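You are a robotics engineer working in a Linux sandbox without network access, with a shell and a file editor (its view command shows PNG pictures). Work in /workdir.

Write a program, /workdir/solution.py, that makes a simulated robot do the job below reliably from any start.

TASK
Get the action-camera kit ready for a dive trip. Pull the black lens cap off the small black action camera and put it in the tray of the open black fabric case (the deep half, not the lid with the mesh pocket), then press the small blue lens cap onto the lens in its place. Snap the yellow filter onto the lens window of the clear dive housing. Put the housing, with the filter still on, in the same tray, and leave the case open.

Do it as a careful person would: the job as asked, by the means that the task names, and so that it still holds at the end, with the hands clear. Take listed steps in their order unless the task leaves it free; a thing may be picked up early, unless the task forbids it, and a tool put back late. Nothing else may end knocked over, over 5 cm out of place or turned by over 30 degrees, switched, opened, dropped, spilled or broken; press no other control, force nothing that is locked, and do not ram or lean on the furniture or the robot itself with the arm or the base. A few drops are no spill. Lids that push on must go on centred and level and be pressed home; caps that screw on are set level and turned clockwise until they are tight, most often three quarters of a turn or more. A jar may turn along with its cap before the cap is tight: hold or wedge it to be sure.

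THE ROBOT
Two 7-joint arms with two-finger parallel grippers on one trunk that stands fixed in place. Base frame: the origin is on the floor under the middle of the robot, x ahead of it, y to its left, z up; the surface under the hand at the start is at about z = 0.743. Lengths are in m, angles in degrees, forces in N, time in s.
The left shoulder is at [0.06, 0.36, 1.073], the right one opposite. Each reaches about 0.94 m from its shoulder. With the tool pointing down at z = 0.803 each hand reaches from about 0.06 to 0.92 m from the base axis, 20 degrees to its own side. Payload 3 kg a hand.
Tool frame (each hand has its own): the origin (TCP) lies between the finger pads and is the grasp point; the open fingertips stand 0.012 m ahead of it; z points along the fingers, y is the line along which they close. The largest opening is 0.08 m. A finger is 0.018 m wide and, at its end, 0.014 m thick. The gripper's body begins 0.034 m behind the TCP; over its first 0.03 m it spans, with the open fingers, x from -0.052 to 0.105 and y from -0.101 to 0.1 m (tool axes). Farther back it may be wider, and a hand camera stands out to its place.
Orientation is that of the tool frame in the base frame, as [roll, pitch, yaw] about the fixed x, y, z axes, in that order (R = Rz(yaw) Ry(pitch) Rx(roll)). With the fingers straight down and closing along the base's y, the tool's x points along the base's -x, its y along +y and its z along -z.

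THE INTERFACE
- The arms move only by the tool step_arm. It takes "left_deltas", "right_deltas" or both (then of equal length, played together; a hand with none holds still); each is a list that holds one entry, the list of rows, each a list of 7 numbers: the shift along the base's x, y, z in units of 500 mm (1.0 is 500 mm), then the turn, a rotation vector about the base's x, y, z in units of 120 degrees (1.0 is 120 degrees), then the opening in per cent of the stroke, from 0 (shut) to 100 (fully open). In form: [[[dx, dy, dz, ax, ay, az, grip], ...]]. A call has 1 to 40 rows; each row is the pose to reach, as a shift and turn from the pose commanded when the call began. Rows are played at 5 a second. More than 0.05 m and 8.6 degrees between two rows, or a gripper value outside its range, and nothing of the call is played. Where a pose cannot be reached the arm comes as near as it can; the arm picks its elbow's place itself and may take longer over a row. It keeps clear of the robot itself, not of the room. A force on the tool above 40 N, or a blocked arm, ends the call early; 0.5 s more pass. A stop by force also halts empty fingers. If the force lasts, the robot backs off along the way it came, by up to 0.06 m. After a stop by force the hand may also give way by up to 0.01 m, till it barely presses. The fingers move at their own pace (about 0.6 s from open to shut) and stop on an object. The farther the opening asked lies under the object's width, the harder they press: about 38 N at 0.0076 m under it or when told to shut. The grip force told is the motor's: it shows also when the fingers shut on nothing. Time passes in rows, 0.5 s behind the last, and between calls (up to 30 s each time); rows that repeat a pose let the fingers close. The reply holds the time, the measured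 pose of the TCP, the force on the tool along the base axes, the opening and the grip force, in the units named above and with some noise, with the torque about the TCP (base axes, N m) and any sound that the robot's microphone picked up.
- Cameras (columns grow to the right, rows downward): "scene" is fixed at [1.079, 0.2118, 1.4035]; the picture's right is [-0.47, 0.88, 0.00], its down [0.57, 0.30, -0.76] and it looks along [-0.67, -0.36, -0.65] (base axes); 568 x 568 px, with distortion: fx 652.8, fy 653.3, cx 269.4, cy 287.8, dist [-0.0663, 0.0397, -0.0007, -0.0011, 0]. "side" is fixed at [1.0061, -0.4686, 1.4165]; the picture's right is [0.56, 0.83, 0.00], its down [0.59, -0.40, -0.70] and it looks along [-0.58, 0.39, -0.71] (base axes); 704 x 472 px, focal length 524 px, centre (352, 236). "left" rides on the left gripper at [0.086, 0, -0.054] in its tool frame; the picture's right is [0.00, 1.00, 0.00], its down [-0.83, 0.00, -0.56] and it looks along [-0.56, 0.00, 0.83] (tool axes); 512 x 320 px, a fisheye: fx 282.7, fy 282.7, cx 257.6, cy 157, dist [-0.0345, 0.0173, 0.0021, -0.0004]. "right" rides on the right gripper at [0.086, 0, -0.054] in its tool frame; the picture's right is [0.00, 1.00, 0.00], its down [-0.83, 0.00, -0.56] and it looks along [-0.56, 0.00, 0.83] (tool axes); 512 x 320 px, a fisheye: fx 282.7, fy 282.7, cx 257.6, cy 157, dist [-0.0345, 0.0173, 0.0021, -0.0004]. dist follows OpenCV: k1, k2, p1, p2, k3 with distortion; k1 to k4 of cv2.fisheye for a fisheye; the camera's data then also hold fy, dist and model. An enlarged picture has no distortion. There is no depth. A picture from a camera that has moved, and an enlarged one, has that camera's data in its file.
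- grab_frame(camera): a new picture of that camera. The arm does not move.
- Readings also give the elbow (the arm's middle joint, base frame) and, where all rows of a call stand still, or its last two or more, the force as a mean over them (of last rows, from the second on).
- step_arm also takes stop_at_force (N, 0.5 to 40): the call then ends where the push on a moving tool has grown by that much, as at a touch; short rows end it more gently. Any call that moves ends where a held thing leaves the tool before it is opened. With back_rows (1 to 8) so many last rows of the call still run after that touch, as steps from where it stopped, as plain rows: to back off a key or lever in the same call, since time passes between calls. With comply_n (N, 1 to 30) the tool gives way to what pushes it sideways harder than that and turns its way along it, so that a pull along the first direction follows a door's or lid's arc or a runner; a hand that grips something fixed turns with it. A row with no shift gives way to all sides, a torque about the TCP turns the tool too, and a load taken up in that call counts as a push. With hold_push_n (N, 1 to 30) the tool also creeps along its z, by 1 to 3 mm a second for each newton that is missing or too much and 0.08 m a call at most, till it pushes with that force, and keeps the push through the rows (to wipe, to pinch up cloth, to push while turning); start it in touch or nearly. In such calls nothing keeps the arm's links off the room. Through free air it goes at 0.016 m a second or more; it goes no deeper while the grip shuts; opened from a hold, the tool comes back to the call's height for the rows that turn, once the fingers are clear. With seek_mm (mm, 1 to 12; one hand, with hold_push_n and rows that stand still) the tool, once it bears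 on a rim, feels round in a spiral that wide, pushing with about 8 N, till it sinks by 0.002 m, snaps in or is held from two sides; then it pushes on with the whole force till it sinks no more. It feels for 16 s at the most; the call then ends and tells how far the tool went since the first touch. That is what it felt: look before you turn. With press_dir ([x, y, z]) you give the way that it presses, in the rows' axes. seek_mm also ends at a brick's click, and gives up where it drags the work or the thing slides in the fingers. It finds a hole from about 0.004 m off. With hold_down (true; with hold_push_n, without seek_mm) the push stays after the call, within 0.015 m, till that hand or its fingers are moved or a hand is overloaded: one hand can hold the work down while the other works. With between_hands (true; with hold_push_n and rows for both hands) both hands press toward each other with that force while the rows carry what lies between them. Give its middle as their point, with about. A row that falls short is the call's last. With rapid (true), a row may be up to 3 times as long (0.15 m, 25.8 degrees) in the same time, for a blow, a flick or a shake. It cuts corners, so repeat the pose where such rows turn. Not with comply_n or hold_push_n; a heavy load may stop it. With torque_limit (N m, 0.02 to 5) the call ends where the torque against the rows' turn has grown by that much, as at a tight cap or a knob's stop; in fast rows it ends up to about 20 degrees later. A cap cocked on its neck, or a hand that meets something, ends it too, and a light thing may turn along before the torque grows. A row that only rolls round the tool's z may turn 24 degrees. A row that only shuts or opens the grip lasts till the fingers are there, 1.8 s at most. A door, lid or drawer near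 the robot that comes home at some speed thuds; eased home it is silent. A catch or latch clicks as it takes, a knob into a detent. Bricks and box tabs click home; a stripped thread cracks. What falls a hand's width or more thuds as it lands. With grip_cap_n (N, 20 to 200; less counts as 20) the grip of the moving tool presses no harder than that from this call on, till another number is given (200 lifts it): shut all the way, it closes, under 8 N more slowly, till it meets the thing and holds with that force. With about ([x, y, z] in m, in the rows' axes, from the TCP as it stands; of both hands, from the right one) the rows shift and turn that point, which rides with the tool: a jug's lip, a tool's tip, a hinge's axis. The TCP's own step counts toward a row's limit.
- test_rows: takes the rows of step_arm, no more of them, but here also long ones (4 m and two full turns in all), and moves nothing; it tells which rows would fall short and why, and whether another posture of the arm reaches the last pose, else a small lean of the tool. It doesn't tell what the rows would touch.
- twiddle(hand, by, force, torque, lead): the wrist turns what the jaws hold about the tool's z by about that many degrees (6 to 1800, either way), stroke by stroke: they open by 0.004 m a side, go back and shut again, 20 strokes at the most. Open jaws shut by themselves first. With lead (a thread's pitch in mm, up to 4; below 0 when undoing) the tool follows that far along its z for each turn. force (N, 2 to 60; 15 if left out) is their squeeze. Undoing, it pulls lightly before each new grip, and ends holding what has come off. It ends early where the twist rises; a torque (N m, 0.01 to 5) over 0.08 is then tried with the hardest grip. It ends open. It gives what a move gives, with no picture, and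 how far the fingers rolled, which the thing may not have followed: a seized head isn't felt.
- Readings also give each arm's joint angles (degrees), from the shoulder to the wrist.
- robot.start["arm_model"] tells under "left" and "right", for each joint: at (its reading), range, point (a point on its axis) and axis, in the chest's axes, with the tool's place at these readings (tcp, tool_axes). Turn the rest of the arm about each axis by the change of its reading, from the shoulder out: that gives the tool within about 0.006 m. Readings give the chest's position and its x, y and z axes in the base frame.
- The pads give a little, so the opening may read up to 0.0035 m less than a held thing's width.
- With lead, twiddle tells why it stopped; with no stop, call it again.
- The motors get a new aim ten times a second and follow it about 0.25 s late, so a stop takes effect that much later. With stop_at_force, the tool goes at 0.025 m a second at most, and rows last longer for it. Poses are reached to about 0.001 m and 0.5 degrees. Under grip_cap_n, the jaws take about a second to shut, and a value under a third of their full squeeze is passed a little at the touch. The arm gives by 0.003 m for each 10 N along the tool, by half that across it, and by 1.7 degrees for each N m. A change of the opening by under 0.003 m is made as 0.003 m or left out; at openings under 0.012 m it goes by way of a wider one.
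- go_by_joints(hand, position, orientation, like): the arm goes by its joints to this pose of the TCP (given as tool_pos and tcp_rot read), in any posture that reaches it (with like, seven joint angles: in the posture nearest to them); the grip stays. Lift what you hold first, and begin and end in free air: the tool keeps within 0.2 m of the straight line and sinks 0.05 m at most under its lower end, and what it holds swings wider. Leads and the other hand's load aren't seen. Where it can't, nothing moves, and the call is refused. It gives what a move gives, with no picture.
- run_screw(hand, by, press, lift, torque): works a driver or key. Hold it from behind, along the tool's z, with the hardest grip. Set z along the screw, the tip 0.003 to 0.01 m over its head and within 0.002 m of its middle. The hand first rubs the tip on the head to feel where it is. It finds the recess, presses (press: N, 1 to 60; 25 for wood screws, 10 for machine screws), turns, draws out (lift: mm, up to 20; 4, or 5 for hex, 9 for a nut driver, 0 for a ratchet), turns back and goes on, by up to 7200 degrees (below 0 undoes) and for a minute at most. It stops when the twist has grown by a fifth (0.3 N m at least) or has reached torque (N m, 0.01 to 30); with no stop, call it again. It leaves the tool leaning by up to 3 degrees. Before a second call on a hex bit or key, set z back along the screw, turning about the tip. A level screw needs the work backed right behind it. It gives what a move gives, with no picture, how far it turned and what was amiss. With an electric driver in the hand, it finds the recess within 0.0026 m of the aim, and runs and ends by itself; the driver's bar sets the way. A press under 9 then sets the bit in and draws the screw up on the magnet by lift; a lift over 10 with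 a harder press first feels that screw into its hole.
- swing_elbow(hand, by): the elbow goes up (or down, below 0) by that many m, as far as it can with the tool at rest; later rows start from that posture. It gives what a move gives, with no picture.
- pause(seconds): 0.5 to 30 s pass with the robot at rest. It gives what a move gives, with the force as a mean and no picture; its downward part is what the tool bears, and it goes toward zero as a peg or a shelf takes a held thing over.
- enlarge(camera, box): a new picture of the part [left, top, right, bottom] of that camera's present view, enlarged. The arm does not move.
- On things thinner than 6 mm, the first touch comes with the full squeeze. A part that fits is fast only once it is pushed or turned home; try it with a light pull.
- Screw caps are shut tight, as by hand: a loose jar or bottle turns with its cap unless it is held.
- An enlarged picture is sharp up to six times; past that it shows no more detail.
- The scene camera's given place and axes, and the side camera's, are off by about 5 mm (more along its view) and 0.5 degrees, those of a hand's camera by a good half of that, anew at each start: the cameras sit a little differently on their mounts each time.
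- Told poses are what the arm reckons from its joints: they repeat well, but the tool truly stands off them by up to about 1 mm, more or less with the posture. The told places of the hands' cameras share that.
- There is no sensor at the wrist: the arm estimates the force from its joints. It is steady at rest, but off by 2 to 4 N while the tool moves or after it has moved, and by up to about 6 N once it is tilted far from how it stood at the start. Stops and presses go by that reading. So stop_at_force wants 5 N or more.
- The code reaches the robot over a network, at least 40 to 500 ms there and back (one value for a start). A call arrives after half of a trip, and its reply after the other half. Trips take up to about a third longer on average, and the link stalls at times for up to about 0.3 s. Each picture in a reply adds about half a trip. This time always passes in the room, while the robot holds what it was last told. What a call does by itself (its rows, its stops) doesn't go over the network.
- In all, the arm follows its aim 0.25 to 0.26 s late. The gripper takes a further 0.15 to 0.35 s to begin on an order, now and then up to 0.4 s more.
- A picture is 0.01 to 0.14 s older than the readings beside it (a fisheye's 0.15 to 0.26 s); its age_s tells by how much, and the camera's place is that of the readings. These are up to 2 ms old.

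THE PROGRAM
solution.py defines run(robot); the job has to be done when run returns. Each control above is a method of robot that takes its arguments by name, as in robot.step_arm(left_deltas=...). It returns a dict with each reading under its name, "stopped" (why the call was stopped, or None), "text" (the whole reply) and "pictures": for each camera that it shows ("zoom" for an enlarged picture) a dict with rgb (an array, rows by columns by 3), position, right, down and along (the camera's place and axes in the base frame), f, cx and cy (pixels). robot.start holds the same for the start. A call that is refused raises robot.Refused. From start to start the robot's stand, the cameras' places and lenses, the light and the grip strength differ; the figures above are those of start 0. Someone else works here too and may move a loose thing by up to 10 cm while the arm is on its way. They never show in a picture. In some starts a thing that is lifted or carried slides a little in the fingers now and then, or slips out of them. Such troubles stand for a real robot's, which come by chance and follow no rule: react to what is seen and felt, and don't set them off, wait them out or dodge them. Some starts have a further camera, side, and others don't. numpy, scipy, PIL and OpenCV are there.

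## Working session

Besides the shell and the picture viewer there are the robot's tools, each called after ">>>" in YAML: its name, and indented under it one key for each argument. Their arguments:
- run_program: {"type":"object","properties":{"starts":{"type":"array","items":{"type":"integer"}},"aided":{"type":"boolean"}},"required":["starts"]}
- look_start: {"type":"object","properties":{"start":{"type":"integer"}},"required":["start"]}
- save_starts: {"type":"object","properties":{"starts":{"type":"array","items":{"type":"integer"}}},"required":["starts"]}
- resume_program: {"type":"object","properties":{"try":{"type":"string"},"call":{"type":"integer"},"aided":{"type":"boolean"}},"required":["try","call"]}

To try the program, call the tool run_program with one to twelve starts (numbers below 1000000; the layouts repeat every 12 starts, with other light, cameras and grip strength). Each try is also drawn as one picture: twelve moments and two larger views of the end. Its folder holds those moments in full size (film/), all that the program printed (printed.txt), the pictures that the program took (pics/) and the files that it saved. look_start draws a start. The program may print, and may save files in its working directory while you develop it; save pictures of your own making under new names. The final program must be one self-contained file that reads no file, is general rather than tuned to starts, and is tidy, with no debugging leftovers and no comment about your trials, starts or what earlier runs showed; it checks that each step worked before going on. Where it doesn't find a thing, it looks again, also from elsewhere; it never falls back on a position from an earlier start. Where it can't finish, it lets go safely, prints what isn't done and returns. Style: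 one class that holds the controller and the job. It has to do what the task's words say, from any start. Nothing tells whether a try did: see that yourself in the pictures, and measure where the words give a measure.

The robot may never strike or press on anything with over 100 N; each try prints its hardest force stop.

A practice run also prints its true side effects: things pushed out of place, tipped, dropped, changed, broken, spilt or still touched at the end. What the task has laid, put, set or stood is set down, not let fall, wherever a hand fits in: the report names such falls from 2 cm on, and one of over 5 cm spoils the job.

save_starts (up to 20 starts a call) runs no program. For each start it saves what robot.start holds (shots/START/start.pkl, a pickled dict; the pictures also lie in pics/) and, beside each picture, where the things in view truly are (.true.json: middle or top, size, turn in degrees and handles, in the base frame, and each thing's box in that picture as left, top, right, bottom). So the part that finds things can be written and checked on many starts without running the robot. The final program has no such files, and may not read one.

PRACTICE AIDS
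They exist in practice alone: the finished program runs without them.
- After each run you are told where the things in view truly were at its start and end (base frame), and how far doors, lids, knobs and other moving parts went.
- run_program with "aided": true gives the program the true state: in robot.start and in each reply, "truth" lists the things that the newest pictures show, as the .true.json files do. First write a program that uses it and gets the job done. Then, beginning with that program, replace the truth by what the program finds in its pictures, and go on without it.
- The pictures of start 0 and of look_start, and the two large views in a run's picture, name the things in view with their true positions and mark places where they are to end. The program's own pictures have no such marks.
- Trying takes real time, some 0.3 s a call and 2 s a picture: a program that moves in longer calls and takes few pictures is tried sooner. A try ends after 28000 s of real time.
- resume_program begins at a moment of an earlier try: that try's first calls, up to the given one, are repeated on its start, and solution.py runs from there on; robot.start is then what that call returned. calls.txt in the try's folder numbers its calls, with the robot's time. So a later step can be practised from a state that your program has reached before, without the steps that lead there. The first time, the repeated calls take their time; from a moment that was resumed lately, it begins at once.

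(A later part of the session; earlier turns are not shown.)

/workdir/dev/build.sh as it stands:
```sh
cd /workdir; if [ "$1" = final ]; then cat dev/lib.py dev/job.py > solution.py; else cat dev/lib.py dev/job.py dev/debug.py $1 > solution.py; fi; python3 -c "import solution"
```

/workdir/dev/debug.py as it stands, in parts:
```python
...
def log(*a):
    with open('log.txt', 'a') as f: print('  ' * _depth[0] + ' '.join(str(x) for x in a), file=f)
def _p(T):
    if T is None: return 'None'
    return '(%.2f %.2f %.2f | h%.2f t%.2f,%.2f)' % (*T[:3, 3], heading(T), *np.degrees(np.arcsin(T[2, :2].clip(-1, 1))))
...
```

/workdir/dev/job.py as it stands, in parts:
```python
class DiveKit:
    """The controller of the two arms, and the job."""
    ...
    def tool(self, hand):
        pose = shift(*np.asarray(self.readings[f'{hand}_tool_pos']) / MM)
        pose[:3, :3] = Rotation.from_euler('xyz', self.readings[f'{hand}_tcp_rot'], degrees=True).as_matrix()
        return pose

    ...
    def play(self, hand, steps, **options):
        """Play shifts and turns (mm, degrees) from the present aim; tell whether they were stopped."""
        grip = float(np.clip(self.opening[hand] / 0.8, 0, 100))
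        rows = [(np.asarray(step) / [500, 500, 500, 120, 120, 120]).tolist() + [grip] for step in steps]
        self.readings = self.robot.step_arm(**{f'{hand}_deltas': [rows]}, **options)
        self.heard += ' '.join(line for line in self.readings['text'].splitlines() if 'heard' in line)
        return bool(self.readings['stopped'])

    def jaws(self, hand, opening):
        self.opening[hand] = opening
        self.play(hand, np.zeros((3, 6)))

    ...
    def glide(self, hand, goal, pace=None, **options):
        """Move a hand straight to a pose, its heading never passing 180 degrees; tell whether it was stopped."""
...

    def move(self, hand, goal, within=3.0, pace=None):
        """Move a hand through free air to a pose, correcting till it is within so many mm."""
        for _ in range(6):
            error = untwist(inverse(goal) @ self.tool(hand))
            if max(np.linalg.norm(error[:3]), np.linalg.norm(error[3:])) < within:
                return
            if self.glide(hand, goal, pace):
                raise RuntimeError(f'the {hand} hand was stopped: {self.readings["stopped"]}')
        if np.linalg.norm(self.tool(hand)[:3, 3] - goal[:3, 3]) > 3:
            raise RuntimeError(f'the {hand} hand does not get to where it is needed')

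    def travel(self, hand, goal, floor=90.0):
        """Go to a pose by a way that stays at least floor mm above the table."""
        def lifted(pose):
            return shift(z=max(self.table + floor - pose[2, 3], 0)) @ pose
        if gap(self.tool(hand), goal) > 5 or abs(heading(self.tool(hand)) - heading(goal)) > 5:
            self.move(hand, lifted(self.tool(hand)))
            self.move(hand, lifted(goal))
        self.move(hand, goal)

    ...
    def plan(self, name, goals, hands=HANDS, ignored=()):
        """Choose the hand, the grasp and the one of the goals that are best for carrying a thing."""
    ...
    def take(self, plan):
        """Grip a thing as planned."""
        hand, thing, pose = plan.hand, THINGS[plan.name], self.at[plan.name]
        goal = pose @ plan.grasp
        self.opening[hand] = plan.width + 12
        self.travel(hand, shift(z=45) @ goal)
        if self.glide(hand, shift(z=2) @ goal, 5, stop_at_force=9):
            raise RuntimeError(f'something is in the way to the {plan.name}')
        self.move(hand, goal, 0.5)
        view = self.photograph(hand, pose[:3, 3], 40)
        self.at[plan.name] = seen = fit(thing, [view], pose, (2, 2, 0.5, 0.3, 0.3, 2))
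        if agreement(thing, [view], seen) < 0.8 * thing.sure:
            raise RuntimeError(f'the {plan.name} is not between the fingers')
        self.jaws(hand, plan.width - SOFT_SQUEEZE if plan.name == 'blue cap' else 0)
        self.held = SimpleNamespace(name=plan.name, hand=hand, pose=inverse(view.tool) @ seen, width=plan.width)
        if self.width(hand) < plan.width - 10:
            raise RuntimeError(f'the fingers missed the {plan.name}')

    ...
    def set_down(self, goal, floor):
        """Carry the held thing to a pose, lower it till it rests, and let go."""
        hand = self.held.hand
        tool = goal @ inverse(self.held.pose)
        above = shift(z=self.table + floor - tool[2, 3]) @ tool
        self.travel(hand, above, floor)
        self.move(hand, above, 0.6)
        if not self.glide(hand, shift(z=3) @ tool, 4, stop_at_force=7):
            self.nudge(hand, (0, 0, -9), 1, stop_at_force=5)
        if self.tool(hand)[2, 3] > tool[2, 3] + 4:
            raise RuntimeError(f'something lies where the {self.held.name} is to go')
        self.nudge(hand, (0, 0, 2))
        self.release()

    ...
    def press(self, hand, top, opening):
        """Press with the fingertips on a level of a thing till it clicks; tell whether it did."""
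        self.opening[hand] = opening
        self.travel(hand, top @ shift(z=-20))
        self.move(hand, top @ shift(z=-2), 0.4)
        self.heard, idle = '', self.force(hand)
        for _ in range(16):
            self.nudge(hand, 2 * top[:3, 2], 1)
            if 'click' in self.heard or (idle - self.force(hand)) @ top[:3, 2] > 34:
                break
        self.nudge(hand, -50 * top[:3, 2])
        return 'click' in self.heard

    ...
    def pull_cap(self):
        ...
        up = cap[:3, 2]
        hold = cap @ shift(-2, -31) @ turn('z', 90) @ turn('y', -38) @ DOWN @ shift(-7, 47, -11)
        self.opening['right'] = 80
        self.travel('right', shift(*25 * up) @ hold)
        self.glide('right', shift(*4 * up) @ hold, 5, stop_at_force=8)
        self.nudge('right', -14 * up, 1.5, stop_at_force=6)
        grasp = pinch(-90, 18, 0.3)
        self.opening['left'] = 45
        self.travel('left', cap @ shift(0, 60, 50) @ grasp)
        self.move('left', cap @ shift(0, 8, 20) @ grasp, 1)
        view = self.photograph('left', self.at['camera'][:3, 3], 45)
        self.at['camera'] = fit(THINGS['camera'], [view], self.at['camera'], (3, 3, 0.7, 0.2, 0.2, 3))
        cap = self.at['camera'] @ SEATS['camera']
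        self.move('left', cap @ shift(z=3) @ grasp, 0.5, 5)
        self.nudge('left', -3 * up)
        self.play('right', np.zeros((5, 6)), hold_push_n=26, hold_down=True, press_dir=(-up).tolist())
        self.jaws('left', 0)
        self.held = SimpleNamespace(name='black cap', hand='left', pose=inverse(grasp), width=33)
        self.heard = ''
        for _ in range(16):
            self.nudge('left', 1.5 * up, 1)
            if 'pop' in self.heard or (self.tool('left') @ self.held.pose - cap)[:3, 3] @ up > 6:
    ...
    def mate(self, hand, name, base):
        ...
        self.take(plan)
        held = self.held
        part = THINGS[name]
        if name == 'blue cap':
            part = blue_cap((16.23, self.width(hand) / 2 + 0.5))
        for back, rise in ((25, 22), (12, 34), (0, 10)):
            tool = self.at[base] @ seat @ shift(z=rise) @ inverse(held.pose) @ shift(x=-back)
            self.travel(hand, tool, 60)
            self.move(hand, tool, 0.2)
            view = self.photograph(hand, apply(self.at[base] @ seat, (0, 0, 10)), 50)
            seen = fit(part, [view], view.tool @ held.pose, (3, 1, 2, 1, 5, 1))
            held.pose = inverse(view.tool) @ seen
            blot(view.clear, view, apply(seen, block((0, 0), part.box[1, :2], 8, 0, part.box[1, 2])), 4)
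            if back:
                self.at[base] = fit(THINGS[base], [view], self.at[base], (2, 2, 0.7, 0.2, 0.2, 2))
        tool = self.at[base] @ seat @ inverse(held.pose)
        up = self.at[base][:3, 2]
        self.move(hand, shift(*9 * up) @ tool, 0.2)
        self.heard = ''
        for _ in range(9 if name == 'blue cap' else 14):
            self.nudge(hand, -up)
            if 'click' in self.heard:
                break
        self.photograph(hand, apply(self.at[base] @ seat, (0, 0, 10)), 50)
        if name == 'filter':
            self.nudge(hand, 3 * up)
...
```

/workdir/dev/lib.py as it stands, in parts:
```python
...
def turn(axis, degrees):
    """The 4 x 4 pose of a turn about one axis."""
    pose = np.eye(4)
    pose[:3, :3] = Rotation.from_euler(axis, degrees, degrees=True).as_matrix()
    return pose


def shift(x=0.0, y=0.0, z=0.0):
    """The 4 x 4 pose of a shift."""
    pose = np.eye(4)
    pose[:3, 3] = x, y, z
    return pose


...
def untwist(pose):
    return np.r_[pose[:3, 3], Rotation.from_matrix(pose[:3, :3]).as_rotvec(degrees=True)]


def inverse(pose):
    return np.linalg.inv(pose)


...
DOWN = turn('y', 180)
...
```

```bash
cd /workdir && cut -c1-230 runs/008_start0/log.txt
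```

```text
> survey
  #1 t2 l [ 68.1 150.7 -83.8   0.   -0.   -0. ] -> (559.40 300.80 942.70 | h0.00 t-0.00,-0.10) F [-1.6, -2.1, 0.3] w79.9/80 g 0.1 
  > calibrate left
    #2 t4 l [0. 0. 0. 0. 0. 0.] -> (559.90 299.90 942.90 | h-0.10 t0.00,-0.00) F [-2.2, -1.7, 0.2] w0.0/0 g 29.2 
    #4 t6 l [0. 0. 0. 0. 0. 0.] -> (559.90 299.90 942.90 | h-0.10 t0.00,-0.00) F [-2.1, -1.7, 0.1] w79.8/80 g 0.1 
  < calibrate True
  mount [ 1.65 -1.54 -4.    0.05 -0.    0.12]
  #7 t8 r [145.1  10.1 -64.8   0.   -0.1  -0.1] -> (560.70 -299.90 942.30 | h0.10 t0.20,-0.10) F [-0.7, 1.9, 0.1] w79.9/80 g 0.1 
  > calibrate right
    #8 t10 r [0. 0. 0. 0. 0. 0.] -> (560.50 -299.90 942.40 | h0.10 t0.10,0.00) F [-0.9, 2.3, 0.0] w0.0/0 g 25.7 
    #10 t12 r [0. 0. 0. 0. 0. 0.] -> (560.50 -299.90 942.40 | h0.10 t0.10,0.00) F [-0.9, 2.3, 0.1] w79.9/80 g 0.1 
  < calibrate True
  mount [ 2.84  1.39 -0.93 -0.04 -0.4  -0.31]
  #13 t16 r [-160.5 -200.1   30.6    0.    -0.1   -0.1] -> (399.20 -500.00 973.10 | h0.10 t0.10,0.10) F [0.0, 0.4, -0.2] w79.9/80 g 0.1 
  #14 t17 l [-50.1 -39.7  14.7   0.   -0.    0.1] -> (509.10 260.50 957.50 | h-0.10 t0.00,-0.00) F [0.0, -2.8, 1.0] w79.8/80 g 0.2 
  #15 view 0 left
  #16 t19 l [   0.9 -170.5    0.2    0.    -0.     0.1] -> (510.90 89.70 957.70 | h-0.10 t0.00,-0.00) F [-0.6, -2.7, 0.4] w79.8/80 g 0.0 
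  #17 view 1 left
  #18 t21 l [159.1 -29.7   0.    0.   -0.    0.1] -> (669.70 60.60 957.50 | h0.40 t-0.10,0.00) F [-0.1, -1.9, 1.4] w79.8/80 g 0.0 
  #19 view 2 left
  #20 t24 l [-269.7  439.4   15.5   -0.     0.1   -0.4] -> (399.80 500.00 972.80 | h-0.30 t0.20,0.10) F [-1.7, -0.9, 0.7] w79.8/80 g 0.0 
  #21 t27 r [270.3 359.6 -15.7  -0.1  -0.1  -0.1] -> (670.10 -140.00 958.00 | h-0.00 t-0.10,-0.10) F [1.0, 1.2, -1.6] w79.9/80 g 0.1 
  #22 view 3 right
  #23 t29 r [-160.1   70.    -0.3    0.1    0.1    0. ] -> (509.00 -69.90 957.50 | h-0.10 t-0.20,0.00) F [-0.7, 0.6, -0.7] w79.9/80 g 0.1 
  #24 view 4 right
  #25 t31 r [   1.  -160.1    0.2    0.     0.2    0.1] -> (510.30 -230.20 957.50 | h0.00 t-0.10,0.10) F [-1.7, -0.3, -1.1] w79.9/80 g 0.0 
  #26 view 5 right
  detect filter [0, 1, 2, 3, 4, 5] (593.82 119.55 742.05 | h178.32 t-0.43,-0.11) [1.0, 1.0, 0.81, 0.0, 0.03, 0.0] 4.1s
  detect housing [0, 1, 2, 3, 4, 5] (605.92 -36.61 780.70 | h-1.56 t-0.05,0.05) [0.0, 0.24, 0.28, 0.55, 0.8, 0.02] 8.6s
  detect camera [0, 1, 2, 3, 4, 5] (613.92 -221.18 769.18 | h-4.56 t4.55,-0.05) [0.0, 0.0, 0.0, 0.48, 0.63, 0.92] 6.9s
  detect case [0, 1, 2, 3, 4, 5] (743.52 -141.83 781.98 | h8.57 t0.03,-0.04) [0.0, 0.04, 0.08, 0.64, 0.12, 0.33] 10.8s
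  detect blue cap [0, 1, 2, 3, 4, 5] (505.57 -120.90 738.68 | h-1.71 t-0.03,0.02) [0.0, 0.0, 0.0, 0.0, 1.0, 0.34] 2.4s
table 742.0517951184154 {'filter': '(593.82 119.55 742.05 | h178.32 t-0.43,-0.11)', 'housing': '(605.92 -36.61 780.70 | h-1.56 t-0.05,0.05)', 'camera': '(613.92 -221.18 769.18 | h-4.56 t4.55,-0.05)', 'case': '(743.52 -141.83 781.9
> pull_cap
  > locate right camera
    #27 t63 r [101.4   7.1 -90.3  -0.1   0.1  40. ] -> (611.70 -223.80 866.90 | h39.90 t0.20,-0.10) F [-1.7, 1.9, -1.2] w79.9/80 g 0.1 
    #28 view 6 right
    detect camera [6] (613.68 -220.83 769.63 | h-4.54 t4.67,0.15) [0.9] 0.6s
    #29 t66 r [ 14.    3.  -25.3   0.2  -0.2 -39.9] -> (626.00 -220.20 842.00 | h-0.00 t0.10,0.10) F [-1.5, 0.0, 0.6] w79.9/80 g 0.2 
    #30 view 7 right
    fit camera [6, 7] (613.33 -221.03 770.19 | h-4.42 t4.72,-0.18) d [-0.29 -0.23  0.58 -0.31 -0.05  0.14] agree [0.85, 0.98]
  < locate [ns(id=6),ns(id=7)]
  #31 t70 r [-72.7 -13.   -9.9  24.6 -34.1  83.7] -> (554.00 -233.30 832.50 | h85.44 t-37.50,-4.76) F [-2.1, 1.3, 0.3] w79.9/80 g 0.0 
  #32 t71 r [ -0.7   0.1 -29.    0.2   0.    0.2] -> (552.40 -232.80 802.80 | h85.89 t-37.90,-4.49) F [-0.6, 1.0, -2.2] w79.9/80 g 0.0 
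  #33 t73 r [  2.6  -0.6 -20.2  -0.2  -0.2  -0.3] stop_at_force -> (555.80 -233.60 782.80 | h85.31 t-37.70,-5.14) F [-0.6, 2.2, -1.7] w79.9/80 g 0.0 
  #34 t75 r [  1.1  -0.1 -14.    0.    0.    0. ] stop_at_force -> (555.80 -233.60 779.20 | h85.35 t-37.70,-5.22) F [0.3, 2.6, -2.1] w79.9/80 g 0.1 stopped in row 6 (right hand): the force on the tool changed by as much as was ask
  #35 t79 l [ 207.  -644.8 -139.5  -11.7  -17.8  -93.9] -> (606.80 -145.20 833.30 | h-94.35 t-18.00,4.75) F [-1.8, -1.5, -0.3] w44.8/45 g 0.2 
  #36 t80 l [ -1.5 -52.5 -29.4  -0.1   0.   -0.1] -> (604.80 -198.30 804.20 | h-94.47 t-18.20,4.65) F [-0.9, -1.7, -0.1] w44.8/45 g 0.0 
  #37 view 8 left
  fit camera [8] (614.95 -220.58 770.05 | h-4.60 t4.71,-0.16) d [ 1.57  0.57 -0.26  0.    0.01 -0.18] agree [0.49]
  #38 t82 l [  3.   -7.1 -17.3   0.1  -0.1  -0.1] -> (608.70 -204.80 786.50 | h-94.37 t-18.20,4.65) F [-1.4, -2.2, 0.3] w44.8/45 g 0.1 
  #39 t83 l [-0.9 -0.6  0.4  0.1 -0.1 -0.2] -> (607.70 -205.40 787.70 | h-94.83 t-18.20,4.75) F [-2.2, -1.6, -0.5] w44.8/45 g 0.1 
  #40 t84 l [ 0.1  0.  -0.8  0.1  0.   0.3] -> (607.40 -205.40 786.50 | h-94.83 t-18.20,4.75) F [-1.9, -2.1, 0.1] w44.8/45 g 0.1 
  #41 t85 l [0.4 0.  0.4 0.1 0.  0.3] -> (607.40 -205.60 786.60 | h-94.46 t-17.50,4.86) F [-2.1, -1.7, 0.5] w44.8/45 g 0.1 
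  #42 t86 l [ 0.4  0.2  0.3 -0.6  0.2 -0.2] -> (608.10 -205.60 787.20 | h-94.33 t-18.20,4.75) F [-2.3, -1.3, 0.5] w44.8/45 g 0.1 
  #43 t87 l [-0.3  0.2 -0.3  0.1  0.  -0.2] -> (608.10 -205.60 787.20 | h-94.83 t-18.20,4.75) F [-1.9, -1.4, 0.8] w44.8/45 g 0.0 
  #44 t89 l [ 0.2 -0.  -3.   0.   0.   0. ] -> (608.60 -205.80 783.80 | h-94.83 t-18.20,4.75) F [-1.2, -1.1, 2.0] w44.8/45 g 0.2 
  #45 t90 r [0. 0. 0. 0. 0. 0.] hold_push_n hold_down press_dir -> (558.60 -234.60 777.30 | h85.33 t-37.60,-7.44) F [-1.9, 0.4, 25.6] w79.9/80 g 0.1 
  #46 t92 l [0. 0. 0. 0. 0. 0.] -> (609.50 -204.40 784.50 | h-94.72 t-18.40,4.74) F [2.3, -0.1, 0.5] w31.6/0 g 37.9 
  #47 t93 l [-0.1  0.   1.5  0.   0.   0. ] -> (609.40 -204.30 784.50 | h-94.59 t-18.40,4.84) F [3.9, -1.9, -2.8] w31.6/0 g 38.0 
  #48 t95 l [-0.1  0.   1.5  0.   0.   0. ] -> (609.30 -204.30 784.50 | h-94.59 t-18.40,4.84) F [4.5, -2.7, -4.3] w31.6/0 g 38.5 
  #49 t96 l [-0.1  0.   1.5  0.   0.   0. ] -> (608.60 -204.60 788.60 | h-94.67 t-18.50,4.55) F [1.0, 1.0, -0.2] w31.6/0 g 37.9  heard: pop
  #50 t97 l [-0.5  1.1  7.   0.   0.   0. ] -> (607.50 -204.10 796.20 | h-94.77 t-18.60,4.55) F [-1.5, -3.4, -0.2] w31.6/0 g 38.2 
  #51 t99 l [ 1.2 25.   9.9  0.   0.   0. ] -> (608.80 -179.20 805.80 | h-94.75 t-18.30,4.37) F [0.2, -2.2, 0.7] w31.6/0 g 37.8 
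  #52 t101 r [-2.   0.2 24.9  0.   0.   0. ] -> (554.40 -234.20 791.40 | h85.31 t-37.70,-5.14) F [-1.1, 2.1, -1.8] w79.9/80 g 0.1 
  #53 t102 r [ -5.7 -39.6  30.    0.    0.    0. ] -> (549.00 -273.30 821.50 | h85.37 t-37.80,-5.05) F [-0.2, 0.4, -0.9] w79.9/80 g 0.0 
  #54 t103 r [ 0.   0.  10.6  0.   0.  -0. ] -> (549.00 -273.00 831.80 | h85.31 t-37.70,-5.14) F [-0.8, -0.3, 0.7] w79.9/80 g 0.1 
  #55 t108 r [-149.  -227.   140.3  -24.2   34.3  -83.6] -> (399.80 -500.50 972.80 | h0.20 t-0.10,0.40) F [0.1, 0.7, -0.6] w79.9/80 g 0.0 
  > free_spot
  < free_spot (570.06 -118.93 742.05 | h115.22 t0.00,0.00)
  > set_down (570.06 -118.93 742.05 | h115.22 t0.00,0.00) 60
    #56 t112 l [-38.1  61.   -3.4  -4.1   3.4 119.9] -> (570.70 -118.50 802.50 | h24.89 t-18.10,0.29) F [-1.2, -2.3, 1.1] w31.6/0 g 37.9 
    #57 t115 l [  0.1  -0.1 -43.   -0.3  -0.    0.3] stop_at_force -> (570.50 -118.20 758.90 | h25.47 t-18.10,-0.10) F [-0.4, -1.9, -0.2] w31.6/0 g 37.9 
    #58 t117 l [ 0.  0. -9.  0.  0.  0.] stop_at_force -> (570.30 -118.60 758.00 | h25.47 t-18.10,-0.10) F [-0.1, -2.5, 0.0] w31.6/0 g 38.2 stopped in row 5 (left hand): the force on the tool changed by as much as was asked; the c
    #59 t118 l [0. 0. 2. 0. 0. 0.] -> (570.40 -118.50 760.00 | h25.47 t-18.10,-0.10) F [-0.7, -2.3, 0.5] w31.6/0 g 38.1 
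    > release
      #60 t120 l [0. 0. 0. 0. 0. 0.] -> (570.40 -118.50 759.90 | h25.47 t-18.10,-0.10) F [-0.6, -2.2, 0.6] w36.5/37 g 0.1 
      #61 t121 l [ 0.  0. 30.  0.  0.  0.] -> (570.90 -118.40 789.80 | h25.47 t-18.10,-0.10) F [-0.5, -2.8, 0.7] w36.5/37 g 0.1 
> stow_cap
  > locate right case
    #62 t122 l [ 0.   0.  42.3  0.  -0.  -0. ] -> (570.90 -118.50 831.80 | h25.47 t-18.10,-0.10) F [0.3, -1.0, 0.1] w36.5/37 g 0.0 
    #63 t126 l [-170.9  618.5  140.3   -3.9   17.8  -25.3] -> (400.00 500.20 972.30 | h-0.00 t0.10,0.10) F [-1.8, -0.9, -1.4] w36.5/37 g 0.0 
    #64 t129 r [321.2 339.5 -47.4  -0.4  -0.   39.8] -> (721.50 -161.20 924.90 | h39.80 t0.20,0.30) F [0.0, -0.9, -1.3] w79.9/80 g 0.1 
    #65 view 9 right
    detect case [9] (744.13 -141.98 780.20 | h8.44 t-0.43,0.19) [0.7] 2.6s
    #66 t134 r [  8.6  19.2 -27.4  -0.2  -0.3 -39.8] -> (730.00 -141.50 898.20 | h0.10 t0.00,-0.30) F [0.5, 0.3, 0.9] w79.9/80 g 0.1 
    #67 view 10 right
    fit case [9, 10] (744.30 -142.00 779.97 | h8.50 t-0.63,0.60) d [ 0.16 -0.04 -0.24  0.42  0.2   0.06] agree [0.71, 0.41]
  < locate [ns(id=9),ns(id=10)]
  > locate right black cap
    #68 t136 r [-156.7   25.6  -66.1    0.3    0.1   39.9] -> (573.60 -116.10 831.40 | h40.30 t0.00,0.10) F [1.4, 1.1, 0.9] w79.9/80 g 0.0 
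    #69 view 11 right
    detect black cap [11] (568.14 -120.05 743.91 | h116.32 t-0.00,-0.02) [0.95] 0.3s
    #70 t139 r [ 14.2  -4.    0.7  -0.1  -0.  -40.3] -> (586.90 -120.60 832.50 | h-0.20 t-0.10,-0.30) F [-0.3, -1.5, -1.2] w79.9/80 g 0.0 
    #71 t140 r [  0.9   0.5 -30.    0.3   0.1   0.2] -> (588.20 -119.80 802.50 | h-0.10 t0.10,0.20) F [-0.2, 2.0, -1.8] w79.9/80 g 0.1 
    #72 view 12 right
    fit black cap [11, 12] (568.44 -119.73 743.11 | h116.14 t-0.02,-0.32) d [ 0.16 -0.41 -0.8  -0.3   0.02 -0.18] agree [0.93, 0.92]
  < locate [ns(id=11),ns(id=12)]
  > plan black cap [(718.17 -172.82 747.05 | h8.50 t0.00,0.00),(718.17 -172.82 747.05 | h98.50 t0.00,0.00),(718.17 -172.82 747.05 | h-171.50 t0.00,0.00),(718.17 -172.82 747.05 | h-81.50 t0.00,0.00)] [right] [case]
  < plan ns(name=black cap,hand=right,grasp=(0.00 -0.00 13.00 | h180.00 t-0.00,0.00),goal=(718.17 -172.82 747.05 | h-171.50 t0.00,0.00),cost=5.187936522224216)
  > take ns(name=black cap,hand=right,grasp=(0.00 -0.00 13.00 | h180.00 t-0.00,0.00),goal=(718.17 -172.82 747.05 | h-171.50 t0.00,0.00),cost=5.187936522224216)
    #73 t141 r [ 0.   0.  29.6 -0.  -0.   0. ] -> (588.10 -119.70 832.50 | h-0.10 t0.10,0.20) F [-0.9, 0.5, -1.4] w48.0/48 g 0.1 
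    #74 t144 r [-19.7  -0.1  -0.4   0.   -0.2 -63.8] -> (568.30 -119.70 832.00 | h-63.60 t-0.10,0.40) F [-0.4, 0.5, -1.0] w48.0/48 g 0.0 
    #75 t145 r [  0.1  -0.1 -30.9   0.    0.1  -0.3] -> (568.50 -119.90 800.90 | h-64.10 t-0.10,0.40) F [0.3, 1.5, -1.1] w48.0/48 g 0.0 
    #76 t148 r [ -0.1   0.1 -42.8   0.    0.1   0.2] stop_at_force -> (568.80 -119.30 758.00 | h-64.10 t-0.10,0.40) F [-0.3, 1.7, -1.6] w48.0/48 g 0.0 
    #77 t148 r [-0.4 -0.5 -1.9  0.   0.1  0.2] -> (568.60 -120.50 756.00 | h-63.60 t-0.10,-0.10) F [-0.2, 1.4, -1.0] w48.0/48 g 0.1 
    #78 t150 r [-0.2  0.7  0.1  0.3 -0.3 -0.3] -> (567.80 -119.80 756.10 | h-63.60 t-0.10,0.40) F [-0.5, 1.4, -1.1] w48.0/48 g 0.0 
    #79 t150 r [ 0.6  0.   0.   0.   0.1 -0.3] -> (568.90 -119.00 756.10 | h-64.10 t0.40,0.40) F [0.2, 1.5, -2.5] w48.0/48 g 0.0 
    #80 t152 r [-0.5 -0.8  0.  -0.4 -0.1  0.2] -> (568.20 -120.30 756.20 | h-64.10 t-0.10,0.40) F [0.4, 1.6, -1.3] w48.0/48 g 0.0 
    #81 t153 r [ 0.2  0.5 -0.1  0.   0.1  0.2] -> (568.20 -120.30 756.20 | h-63.60 t-0.10,0.40) F [0.7, 1.3, -1.2] w48.0/48 g 0.1 
    #82 t154 r [ 0.2  0.5 -0.1  0.   0.1 -0.3] -> (567.80 -119.60 756.10 | h-63.60 t-0.10,0.40) F [0.9, 0.3, -1.6] w48.0/48 g 0.1 
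    #83 view 13 right
    fit black cap [13] (568.69 -119.08 743.37 | h116.40 t-0.13,-0.29) d [ 0.48 -0.51  0.25  0.03  0.11  0.26] agree [0.96]
    #84 t156 r [0. 0. 0. 0. 0. 0.] -> (568.30 -119.50 756.10 | h-63.80 t-0.00,0.10) F [0.4, 0.1, -1.4] w17.4/0 g 38.8 
    !! RuntimeError the fingers missed the black cap
  !! RuntimeError the fingers missed the black cap
Traceback (most recent call last):
  File "solution.py", line 914, in run
    try: DiveKit(robot).run()
         ~~~~~~~~~~~~~~~~~~^^
  File "solution.py", line 838, in run
    self.stow_cap()
    ~~~~~~~~~~~~~^^
  File "solution.py", line 871, in w
    try: r = fn(self, *a, **k)
             ~~^^^^^^^^^^^^^^^
  File "solution.py", line 783, in stow_cap
    self.take(plan)
    ~~~~~~~~~^^^^^^
  File "solution.py", line 871, in w
    try: r = fn(self, *a, **k)
             ~~^^^^^^^^^^^^^^^
  File "solution.py", line 685, in take
    raise RuntimeError(f'the fingers missed the {plan.name}')
RuntimeError: the fingers missed the black cap
```

```bash
cd /workdir && cat > dev/x1.py <<'EOF'
def run(robot):
    s=DiveKit(robot); h='right'
    s.glide(h,shift(610.3,-200.3,830.3)@turn('z',-4.3)@turn('y',-4.6)@DOWN)
    for i in range(3): s.play(h,np.zeros((3,6)))
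    s.play(h,np.zeros((15,6)))
    s.jaws(h,40); s.play(h,np.zeros((3,6)))
    for i in range(10): s.play(h,[[.25,0,0,0,0,0]]*2)
    for i in range(8): s.play(h,[[-.25,0,0,0,0,0]]*2)
    for i in range(8): s.play(h,[[0,.25,0,0,0,0.1]]*2)
    for i in range(6): s.play(h,[[0,-.25,0,0,0,-0.1]]*10)
    for i in range(6): s.play(h,[[0,.25,3,0,0,0]]*2+[[0,.25,0,0,0,0]]*2)
    for i in range(6): s.play(h,[[0,0,-1,0,0,0]]*2)
    s.readings=robot.pause(seconds=3); log(_p(s.tool(h)))
EOF
sh dev/build.sh dev/x1.py
```

```text
(no output)
```

>>> run_program:
  starts: [0]
  aided: true

```text
start 0: the program ran to its end; ended at 74 s after 52 calls; force stops 0; side effects: none; picture: runs/009_start0/film.png
truly, at the start (base frame, m): action camera middle [0.615, -0.221, 0.76], turned -95.0 degrees; clear dive housing middle [0.59, -0.021, 0.766], turned -92.0 degrees; black storage case tray top [0.746, -0.141, 0.748], turned -82.0 degrees; yellow dive filter middle [0.593, 0.119, 0.748], turned -92.0 degrees; camera record button middle [0.59, -0.236, 0.756], slid to -0.0 (shut 0.0, open 0.001); housing thumb screw middle [0.561, -0.006, 0.759], turned to 0.0 degrees (shut 0.0, open 180.0); housing latch middle [0.6, 0.021, 0.756], turned to -0.0 degrees (shut 0.0, open 80.0); black lens cap middle [0.608, -0.205, 0.774], turned -95.0 degrees; camera power button middle [0.623, -0.243, 0.771], slid to -0.0 (shut 0.0, open 0.001); camera battery door middle [0.612, -0.255, 0.757], turned to 0.2 degrees (shut 0.0, open 90.0); housing buckle middle [0.549, -0.03, 0.759], turned to 0.0 degrees (shut 0.0, open -50.0); blue lens cap middle [0.505, -0.118, 0.747], turned -92.0 degrees; housing record button middle [0.631, -0.005, 0.759], slid to -0.0 (shut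 0.0, open 0.003); mount thumb screw middle [0.648, -0.247, 0.76], turned to 0.0 degrees (shut 0.0, open 180.0); housing back door middle [0.598, -0.021, 0.745], turned to -0.0 degrees (shut 0.0, open 150.0); tilting camera mount middle [0.647, -0.224, 0.76], turned -95.0 degrees
truly, at the end (base frame, m): action camera middle [0.615, -0.221, 0.76], turned -95.0 degrees; clear dive housing middle [0.59, -0.021, 0.766], turned -92.0 degrees; black storage case tray top [0.746, -0.141, 0.748], turned -82.0 degrees; black lens cap middle [0.608, -0.205, 0.774], turned -95.0 degrees; camera power button middle [0.623, -0.243, 0.771], slid to -0.0 (shut 0.0, open 0.001); tilting camera mount middle [0.647, -0.224, 0.76], turned -95.0 degrees; battery door slide lock middle [0.622, -0.255, 0.769], slid to 0.0 (shut 0.0, open 0.005); camera record button middle [0.59, -0.236, 0.756], slid to -0.0 (shut 0.0, open 0.001); mount buckle middle [0.662, -0.226, 0.761], turned to 0.0 degrees (shut 0.0, open 50.0); camera battery door middle [0.612, -0.255, 0.757], turned to 0.2 degrees (shut 0.0, open 90.0); mount thumb screw middle [0.648, -0.247, 0.76], turned to 0.0 degrees (shut 0.0, open 180.0); fitted adhesive base middle [0.669, -0.225, 0.761], turned -98.0 degrees; black storage case zip middle [0.676, -0.099, 0.77], slid to 0.0 (shut 0.104, open 0.0); blue lens cap middle [0.505, -0.118, 0.747], turned -92.0 degrees; steel pin middle [0.754, -0.179, 0.75], turned -72.0 degrees; black storage case middle [0.748, -0.141, 0.761], turned -82.0 degrees
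truly, parts that move: camera record button slides from 0 (shut) to 1 (open) mm: -0 at the start, -0 to -0 on the way, -0 at the end; housing thumb screw turns from 0 (shut) to 180 (open) degrees: 0 at the start, 0 to 0 on the way, 0 at the end; housing latch turns from 0 (shut) to 80 (open) degrees: -0 at the start, -0 to -0 on the way, -0 at the end; camera power button slides from 0 (shut) to 1 (open) mm: -0 at the start, -0 to -0 on the way, -0 at the end; camera battery door turns from 0 (shut) to 90 (open) degrees: 0.2 at the start, 0.2 to 0.2 on the way, 0.2 at the end; housing buckle turns from 0 (shut) to -50 (open) degrees: 0 at the start, 0 to 0 on the way, 0 at the end; housing record button slides from 0 (shut) to 3 (open) mm: -0 at the start, -0 to -0 on the way, -0 at the end; mount thumb screw turns from 0 (shut) to 180 (open) degrees: 0 at the start, 0 to 0 on the way, 0 at the end
```

```bash
cd /workdir && cut -c1-120 runs/009_start0/log.txt | sed 's/ w[0-9].*//'
```

```text
#1 t2 r [ 195.4  109.8 -177.5   -0.2   -4.7   -4.4] -> (609.90 -199.70 830.10 | h-4.40 t-4.50,-0.00) F [-0.5, 0.7, 1.1] 
#2 t4 r [0. 0. 0. 0. 0. 0.] -> (609.90 -199.70 829.90 | h-4.30 t-4.50,-0.00) F [-0.2, 1.3, 0.6]
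#3 t5 r [0. 0. 0. 0. 0. 0.] -> (610.00 -199.70 830.00 | h-4.30 t-4.50,-0.00) F [-0.2, 1.3, 0.6]
#4 t6 r [0. 0. 0. 0. 0. 0.] -> (610.00 -199.80 830.00 | h-4.30 t-4.50,-0.00) F [-0.2, 1.5, 0.5]
#5 t10 r [0. 0. 0. 0. 0. 0.] -> (609.90 -199.80 829.90 | h-4.30 t-4.50,-0.00) F [-0.2, 1.4, 0.5]
#6 t11 r [0. 0. 0. 0. 0. 0.] -> (609.90 -199.70 830.00 | h-4.30 t-4.50,-0.00) F [-0.2, 1.4, 0.6]
#7 t13 r [0. 0. 0. 0. 0. 0.] -> (609.90 -199.70 829.90 | h-4.30 t-4.50,-0.00) F [-0.1, 1.4, 0.6]
#8 t14 r [0.2 0.  0.  0.  0.  0. ] -> (609.90 -199.70 830.00 | h-4.30 t-4.50,-0.00) F [-0.2, 1.4, 0.5]
#9 t15 r [0.2 0.  0.  0.  0.  0. ] -> (610.90 -199.80 830.10 | h-4.30 t-4.50,-0.00) F [-0.7, 2.2, 0.5]
#10 t16 r [0.2 0.  0.  0.  0.  0. ] -> (610.90 -199.80 830.10 | h-4.30 t-4.50,-0.00) F [-0.7, 2.2, 0.5]
#11 t17 r [0.2 0.  0.  0.  0.  0. ] -> (610.90 -199.80 830.10 | h-4.30 t-4.50,-0.00) F [-0.7, 2.1, 0.4]
#12 t18 r [0.2 0.  0.  0.  0.  0. ] -> (610.90 -199.80 830.10 | h-4.30 t-4.50,-0.00) F [-0.6, 2.2, 0.5]
#13 t19 r [0.2 0.  0.  0.  0.  0. ] -> (611.50 -199.90 830.10 | h-4.30 t-4.50,-0.00) F [0.0, 1.2, 0.2]
#14 t20 r [0.2 0.  0.  0.  0.  0. ] -> (611.50 -200.00 830.20 | h-4.30 t-4.50,-0.00) F [0.1, 1.3, 0.2]
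#15 t21 r [0.2 0.  0.  0.  0.  0. ] -> (611.50 -200.00 830.20 | h-4.30 t-4.50,-0.00) F [0.1, 1.3, 0.2]
#16 t22 r [0.2 0.  0.  0.  0.  0. ] -> (611.50 -199.90 830.20 | h-4.30 t-4.50,-0.00) F [0.1, 1.3, 0.2]
#17 t23 r [0.2 0.  0.  0.  0.  0. ] -> (612.00 -199.80 830.20 | h-4.30 t-4.50,-0.00) F [0.9, 1.0, -0.6]
#18 t24 r [-0.2  0.   0.   0.   0.   0. ] -> (612.00 -199.80 830.30 | h-4.30 t-4.50,-0.00) F [1.0, 1.1, -0.6]
#19 t25 r [-0.2  0.   0.   0.   0.   0. ] -> (612.00 -199.80 830.30 | h-4.30 t-4.50,-0.00) F [1.0, 1.0, -0.6]
#20 t26 r [-0.2  0.   0.   0.   0.   0. ] -> (612.00 -199.80 830.20 | h-4.30 t-4.50,-0.00) F [1.0, 1.0, -0.6]
#21 t27 r [-0.2  0.   0.   0.   0.   0. ] -> (611.60 -200.00 830.20 | h-4.30 t-4.50,-0.00) F [1.7, 0.6, -0.7]
#22 t28 r [-0.2  0.   0.   0.   0.   0. ] -> (611.60 -200.00 830.10 | h-4.30 t-4.50,-0.00) F [1.8, 0.5, -0.8]
#23 t29 r [-0.2  0.   0.   0.   0.   0. ] -> (611.60 -200.00 830.10 | h-4.30 t-4.50,-0.00) F [1.7, 0.4, -0.8]
#24 t30 r [-0.2  0.   0.   0.   0.   0. ] -> (611.60 -200.00 830.10 | h-4.30 t-4.50,-0.00) F [1.8, 0.5, -0.8]
#25 t31 r [-0.2  0.   0.   0.   0.   0. ] -> (610.90 -200.50 830.40 | h-4.30 t-4.50,-0.00) F [0.7, 0.6, 0.0]
#26 t32 r [0.  0.2 0.  0.  0.  0.1] -> (610.90 -200.50 830.40 | h-4.30 t-4.50,-0.00) F [0.7, 0.7, 0.1]
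#27 t33 r [0.  0.2 0.  0.  0.  0.1] -> (610.30 -199.60 830.10 | h-4.30 t-4.50,-0.00) F [0.6, 1.1, -0.3]
#28 t34 r [0.  0.2 0.  0.  0.  0.1] -> (610.30 -199.60 830.10 | h-4.30 t-4.50,-0.00) F [0.6, 1.1, -0.1]
#29 t35 r [0.  0.2 0.  0.  0.  0.1] -> (610.90 -199.20 830.30 | h-3.80 t-4.50,0.00) F [-0.8, 1.5, 0.0]
#30 t36 r [0.  0.2 0.  0.  0.  0.1] -> (610.90 -199.20 830.30 | h-3.80 t-4.50,0.00) F [-0.7, 1.6, 0.0]
#31 t37 r [0.  0.2 0.  0.  0.  0.1] -> (610.90 -199.20 830.30 | h-3.80 t-4.50,0.00) F [-0.7, 1.6, -0.1]
#32 t38 r [0.  0.2 0.  0.  0.  0.1] -> (610.90 -199.20 830.30 | h-3.80 t-4.50,0.00) F [-0.8, 1.5, -0.1]
#33 t39 r [0.  0.2 0.  0.  0.  0.1] -> (610.50 -198.30 830.40 | h-3.80 t-4.50,0.00) F [-0.4, 0.9, -0.4]
#34 t42 r [ 0.  -0.2  0.   0.   0.  -0.1] -> (610.50 -198.30 830.40 | h-3.80 t-4.50,0.00) F [-0.3, 1.0, -0.4]
#35 t45 r [ 0.  -0.2  0.   0.   0.  -0.1] -> (610.80 -199.20 830.40 | h-3.80 t-4.50,0.00) F [-1.1, 1.8, -1.3]
#36 t47 r [ 0.  -0.2  0.   0.   0.  -0.1] -> (610.80 -199.20 830.40 | h-3.80 t-4.50,0.00) F [-1.0, 1.8, -1.3]
#37 t50 r [ 0.  -0.2  0.   0.   0.  -0.1] -> (610.90 -199.20 830.40 | h-3.80 t-4.50,0.00) F [-1.0, 1.8, -1.3]
#38 t52 r [ 0.  -0.2  0.   0.   0.  -0.1] -> (610.80 -199.20 830.40 | h-3.80 t-4.50,0.00) F [-1.0, 1.8, -1.4]
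#39 t55 r [ 0.  -0.2  0.   0.   0.  -0.1] -> (610.80 -199.20 830.40 | h-4.30 t-4.50,0.00) F [-0.6, 1.0, -1.3]
#40 t57 r [0.  0.2 0.  0.  0.  0. ] -> (610.80 -199.10 830.50 | h-4.30 t-4.50,0.00) F [-1.1, 0.5, -1.3]
#41 t58 r [0.  0.2 0.  0.  0.  0. ] -> (610.70 -199.10 830.50 | h-4.30 t-4.50,0.00) F [-0.4, 0.1, 0.7]
#42 t60 r [0.  0.2 0.  0.  0.  0. ] -> (610.60 -199.10 830.40 | h-4.30 t-4.50,0.00) F [-1.1, -0.1, -0.9]
#43 t61 r [0.  0.2 0.  0.  0.  0. ] -> (610.50 -199.10 830.70 | h-4.30 t-4.50,0.00) F [-1.1, -1.0, -2.2]
#44 t62 r [0.  0.2 0.  0.  0.  0. ] -> (610.80 -198.90 830.30 | h-4.30 t-4.50,0.00) F [-0.9, -0.9, -2.6]
#45 t64 r [0.  0.2 0.  0.  0.  0. ] -> (610.80 -198.90 830.30 | h-4.30 t-4.50,0.00) F [-0.1, -0.6, -0.3]
#46 t65 r [ 0  0 -1  0  0  0] -> (610.60 -199.00 829.30 | h-4.30 t-4.50,0.00) F [0.1, -0.6, -0.4]
#47 t66 r [ 0  0 -1  0  0  0] -> (610.90 -199.00 828.40 | h-4.30 t-4.50,0.00) F [0.1, -0.4, 0.2]
#48 t67 r [ 0  0 -1  0  0  0] -> (610.60 -198.90 827.30 | h-4.30 t-4.50,0.00) F [0.2, 0.5, -0.7]
#49 t68 r [ 0  0 -1  0  0  0] -> (611.00 -198.70 826.40 | h-4.30 t-4.50,0.00) F [0.4, 1.3, -0.5]
#50 t69 r [ 0  0 -1  0  0  0] -> (610.80 -198.80 825.20 | h-4.30 t-4.50,0.00) F [0.3, 1.2, -0.8]
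#51 t70 r [ 0  0 -1  0  0  0] -> (610.80 -198.70 824.20 | h-4.30 t-4.50,0.00) F [0.6, 3.1, -0.7]
(610.80 -198.70 824.30 | h-4.30 t-4.50,0.00)
```

```bash
cd /workdir
python3 - <<'EOF'
s=open('/workdir/dev/job.py').read()
a=s.index("    def move(self"); b=s.index("    def travel(self")
s=s[:a]+'''    def move(self, hand, goal, pace=None):
        """Move a hand through free air to a pose."""
        for _ in range(4):
            if np.abs(untwist(inverse(goal) @ self.tool(hand))).max() < 2.5:
                return
            if self.glide(hand, goal, pace):
                raise RuntimeError(f'the {hand} hand was stopped: {self.readings["stopped"]}')
        raise RuntimeError(f'the {hand} hand does not get to where it is needed')

    def settle(self, hand, goal, within):
        """Correct a hand's pose till it is within so many mm of the goal sideways, or as near as it gets."""
        self.move(hand, goal, 5)
        for attempt in range(16):
            tool = self.tool(hand)
            offset, turned = goal[:3, 3] - tool[:3, 3], untwist(goal @ inverse(tool))[3:]
            turned *= np.abs(turned) > 0.4
            if np.linalg.norm(offset * [1, 1, 0.3]) < within * (1 + attempt / 12) and not turned.any():
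                return
            if self.play(hand, [np.r_[0.8 * offset, turned]] * 2):
                raise RuntimeError(f'the {hand} hand was stopped: {self.readings["stopped"]}')

'''+s[b:]
s=s.replace("self.move(hand, goal, 0.5)","self.settle(hand, goal, 0.5)").replace("self.move(hand, above, 0.6)","self.settle(hand, above, 0.6)").replace("self.move(hand, top @ shift(z=-2), 0.4)","self.settle(hand, top @ shift(z=-2), 0.5)")
s=s.replace("@ grasp, 1)","@ grasp)").replace("self.move('left', cap @ shift(z=3) @ grasp, 0.5, 5)","self.settle('left', cap @ shift(z=3) @ grasp, 0.6)")
s=s.replace("            self.move(hand, tool, 0.2)\n","").replace("self.move(hand, shift(*9 * up) @ tool, 0.2)","self.settle(hand, shift(*9 * up) @ tool, 0.22)")
s=s.replace("if plan.name == 'blue cap' else 0)","if 'cap' in plan.name else 0)")
open('/workdir/dev/job.py','w').write(s)
EOF
sh dev/build.sh
cat > dev/lg.sh <<'EOF'
# usage: lg.sh run_dir_prefix from_pattern [lines]
sed -n "/$2/,\$p" /workdir/runs/$1*/log.txt | head -${3:-400} | sed -E 's/^ +//; s/ +/ /g; s/-?0\. /0 /g; s/-?0\.\]/0]/g; s/([0-9]\.[0-9])0/\1/g; s/stopped in row ([0-9]+) \([a-z ]*\): the force on the tool changed.*/STOP\1/; s/stop_at_force/G/; s/, / /g' | cut -c1-${4:-170}
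EOF
```

```text
(no output)
```

>>> run_program:
  starts: [0]
  aided: true

```text
start 0: the program ran to its end; ended at 112 s after 54 calls; force stops 0; side effects: lens cap is still touched; picture: runs/010_start0/film.png
truly, at the start (base frame, m): action camera middle [0.615, -0.221, 0.76], turned -95.0 degrees; clear dive housing middle [0.59, -0.021, 0.766], turned -92.0 degrees; black storage case tray top [0.746, -0.141, 0.748], turned -82.0 degrees; yellow dive filter middle [0.593, 0.119, 0.748], turned -92.0 degrees; camera record button middle [0.59, -0.236, 0.756], slid to -0.0 (shut 0.0, open 0.001); housing thumb screw middle [0.561, -0.006, 0.759], turned to 0.0 degrees (shut 0.0, open 180.0); housing latch middle [0.6, 0.021, 0.756], turned to -0.0 degrees (shut 0.0, open 80.0); black lens cap middle [0.608, -0.205, 0.774], turned -95.0 degrees; camera power button middle [0.623, -0.243, 0.771], slid to -0.0 (shut 0.0, open 0.001); camera battery door middle [0.612, -0.255, 0.757], turned to 0.2 degrees (shut 0.0, open 90.0); housing buckle middle [0.549, -0.03, 0.759], turned to 0.0 degrees (shut 0.0, open -50.0); blue lens cap middle [0.505, -0.118, 0.747], turned -92.0 degrees; housing record button middle [0.631, -0.005, 0.759], slid to -0.0 (shut 0.0, open 0.003); mount thumb screw middle [0.648, -0.247, 0.76], turned to 0.0 degrees (shut 0.0, open 180.0); housing back door middle [0.598, -0.021, 0.745], turned to -0.0 degrees (shut 0.0, open 150.0); tilting camera mount middle [0.647, -0.224, 0.76], turned -95.0 degrees
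truly, at the end (base frame, m): action camera middle [0.616, -0.217, 0.76], turned -91.0 degrees; clear dive housing middle [0.59, -0.021, 0.766], turned -92.0 degrees; black storage case tray top [0.746, -0.141, 0.748], turned -82.0 degrees; black lens cap middle [0.589, -0.119, 0.747], turned 25.0 degrees; blue lens cap middle [0.505, -0.118, 0.747], turned -92.0 degrees; black storage case zip middle [0.676, -0.099, 0.77], slid to 0.0 (shut 0.104, open 0.0); housing buckle middle [0.549, -0.03, 0.759], turned to 0.0 degrees (shut 0.0, open -50.0); housing back door middle [0.598, -0.021, 0.745], turned to -0.0 degrees (shut 0.0, open 150.0); tilting camera mount middle [0.648, -0.218, 0.76], turned -91.0 degrees; housing thumb screw middle [0.561, -0.006, 0.759], turned to 0.0 degrees (shut 0.0, open 180.0); camera record button middle [0.592, -0.234, 0.756], slid to -0.0 (shut 0.0, open 0.001); housing record button middle [0.631, -0.005, 0.759], slid to -0.0 (shut 0.0, open 0.003); mount buckle middle [0.664, -0.22, 0.761], turned to 0.1 degrees (shut 0.0, open 50.0); camera power button middle [0.625, -0.238, 0.771], slid to -0.0 (shut 0.0, open 0.001); fitted adhesive base middle [0.67, -0.218, 0.761], turned -94.0 degrees; camera battery door middle [0.615, -0.252, 0.757], turned to 0.2 degrees (shut 0.0, open 90.0)
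truly, parts that move: camera record button slides from 0 (shut) to 1 (open) mm: -0 at the start, -0 to -0 on the way, -0 at the end; housing thumb screw turns from 0 (shut) to 180 (open) degrees: 0 at the start, 0 to 0 on the way, 0 at the end; housing latch turns from 0 (shut) to 80 (open) degrees: -0 at the start, -0 to -0 on the way, -0 at the end; camera power button slides from 0 (shut) to 1 (open) mm: -0 at the start, -0 to -0 on the way, -0 at the end; camera battery door turns from 0 (shut) to 90 (open) degrees: 0.2 at the start, 0.2 to 0.2 on the way, 0.2 at the end; housing buckle turns from 0 (shut) to -50 (open) degrees: 0 at the start, 0 to 0 on the way, 0 at the end; housing record button slides from 0 (shut) to 3 (open) mm: -0 at the start, -0 to -0 on the way, -0 at the end; mount thumb screw turns from 0 (shut) to 180 (open) degrees: 0 at the start, 0 to 0 on the way, 0 at the end
ile "solution.py", line 785, in pull_cap
    self.set_down(self.free_spot(), 60)
    ~~~~~~~~~~~~~^^^^^^^^^^^^^^^^^^^^^^
  File "solution.py", line 880, in w
    try: r = fn(self, *a, **k)
             ~~^^^^^^^^^^^^^^^
  File "solution.py", line 714, in set_down
    raise RuntimeError(f'something lies where the {self.held.name} is to go')
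RuntimeError: something lies where the black cap is to go
```

```bash
cd /workdir && sh dev/lg.sh 010 "> take"
```

```text
(no output)
```

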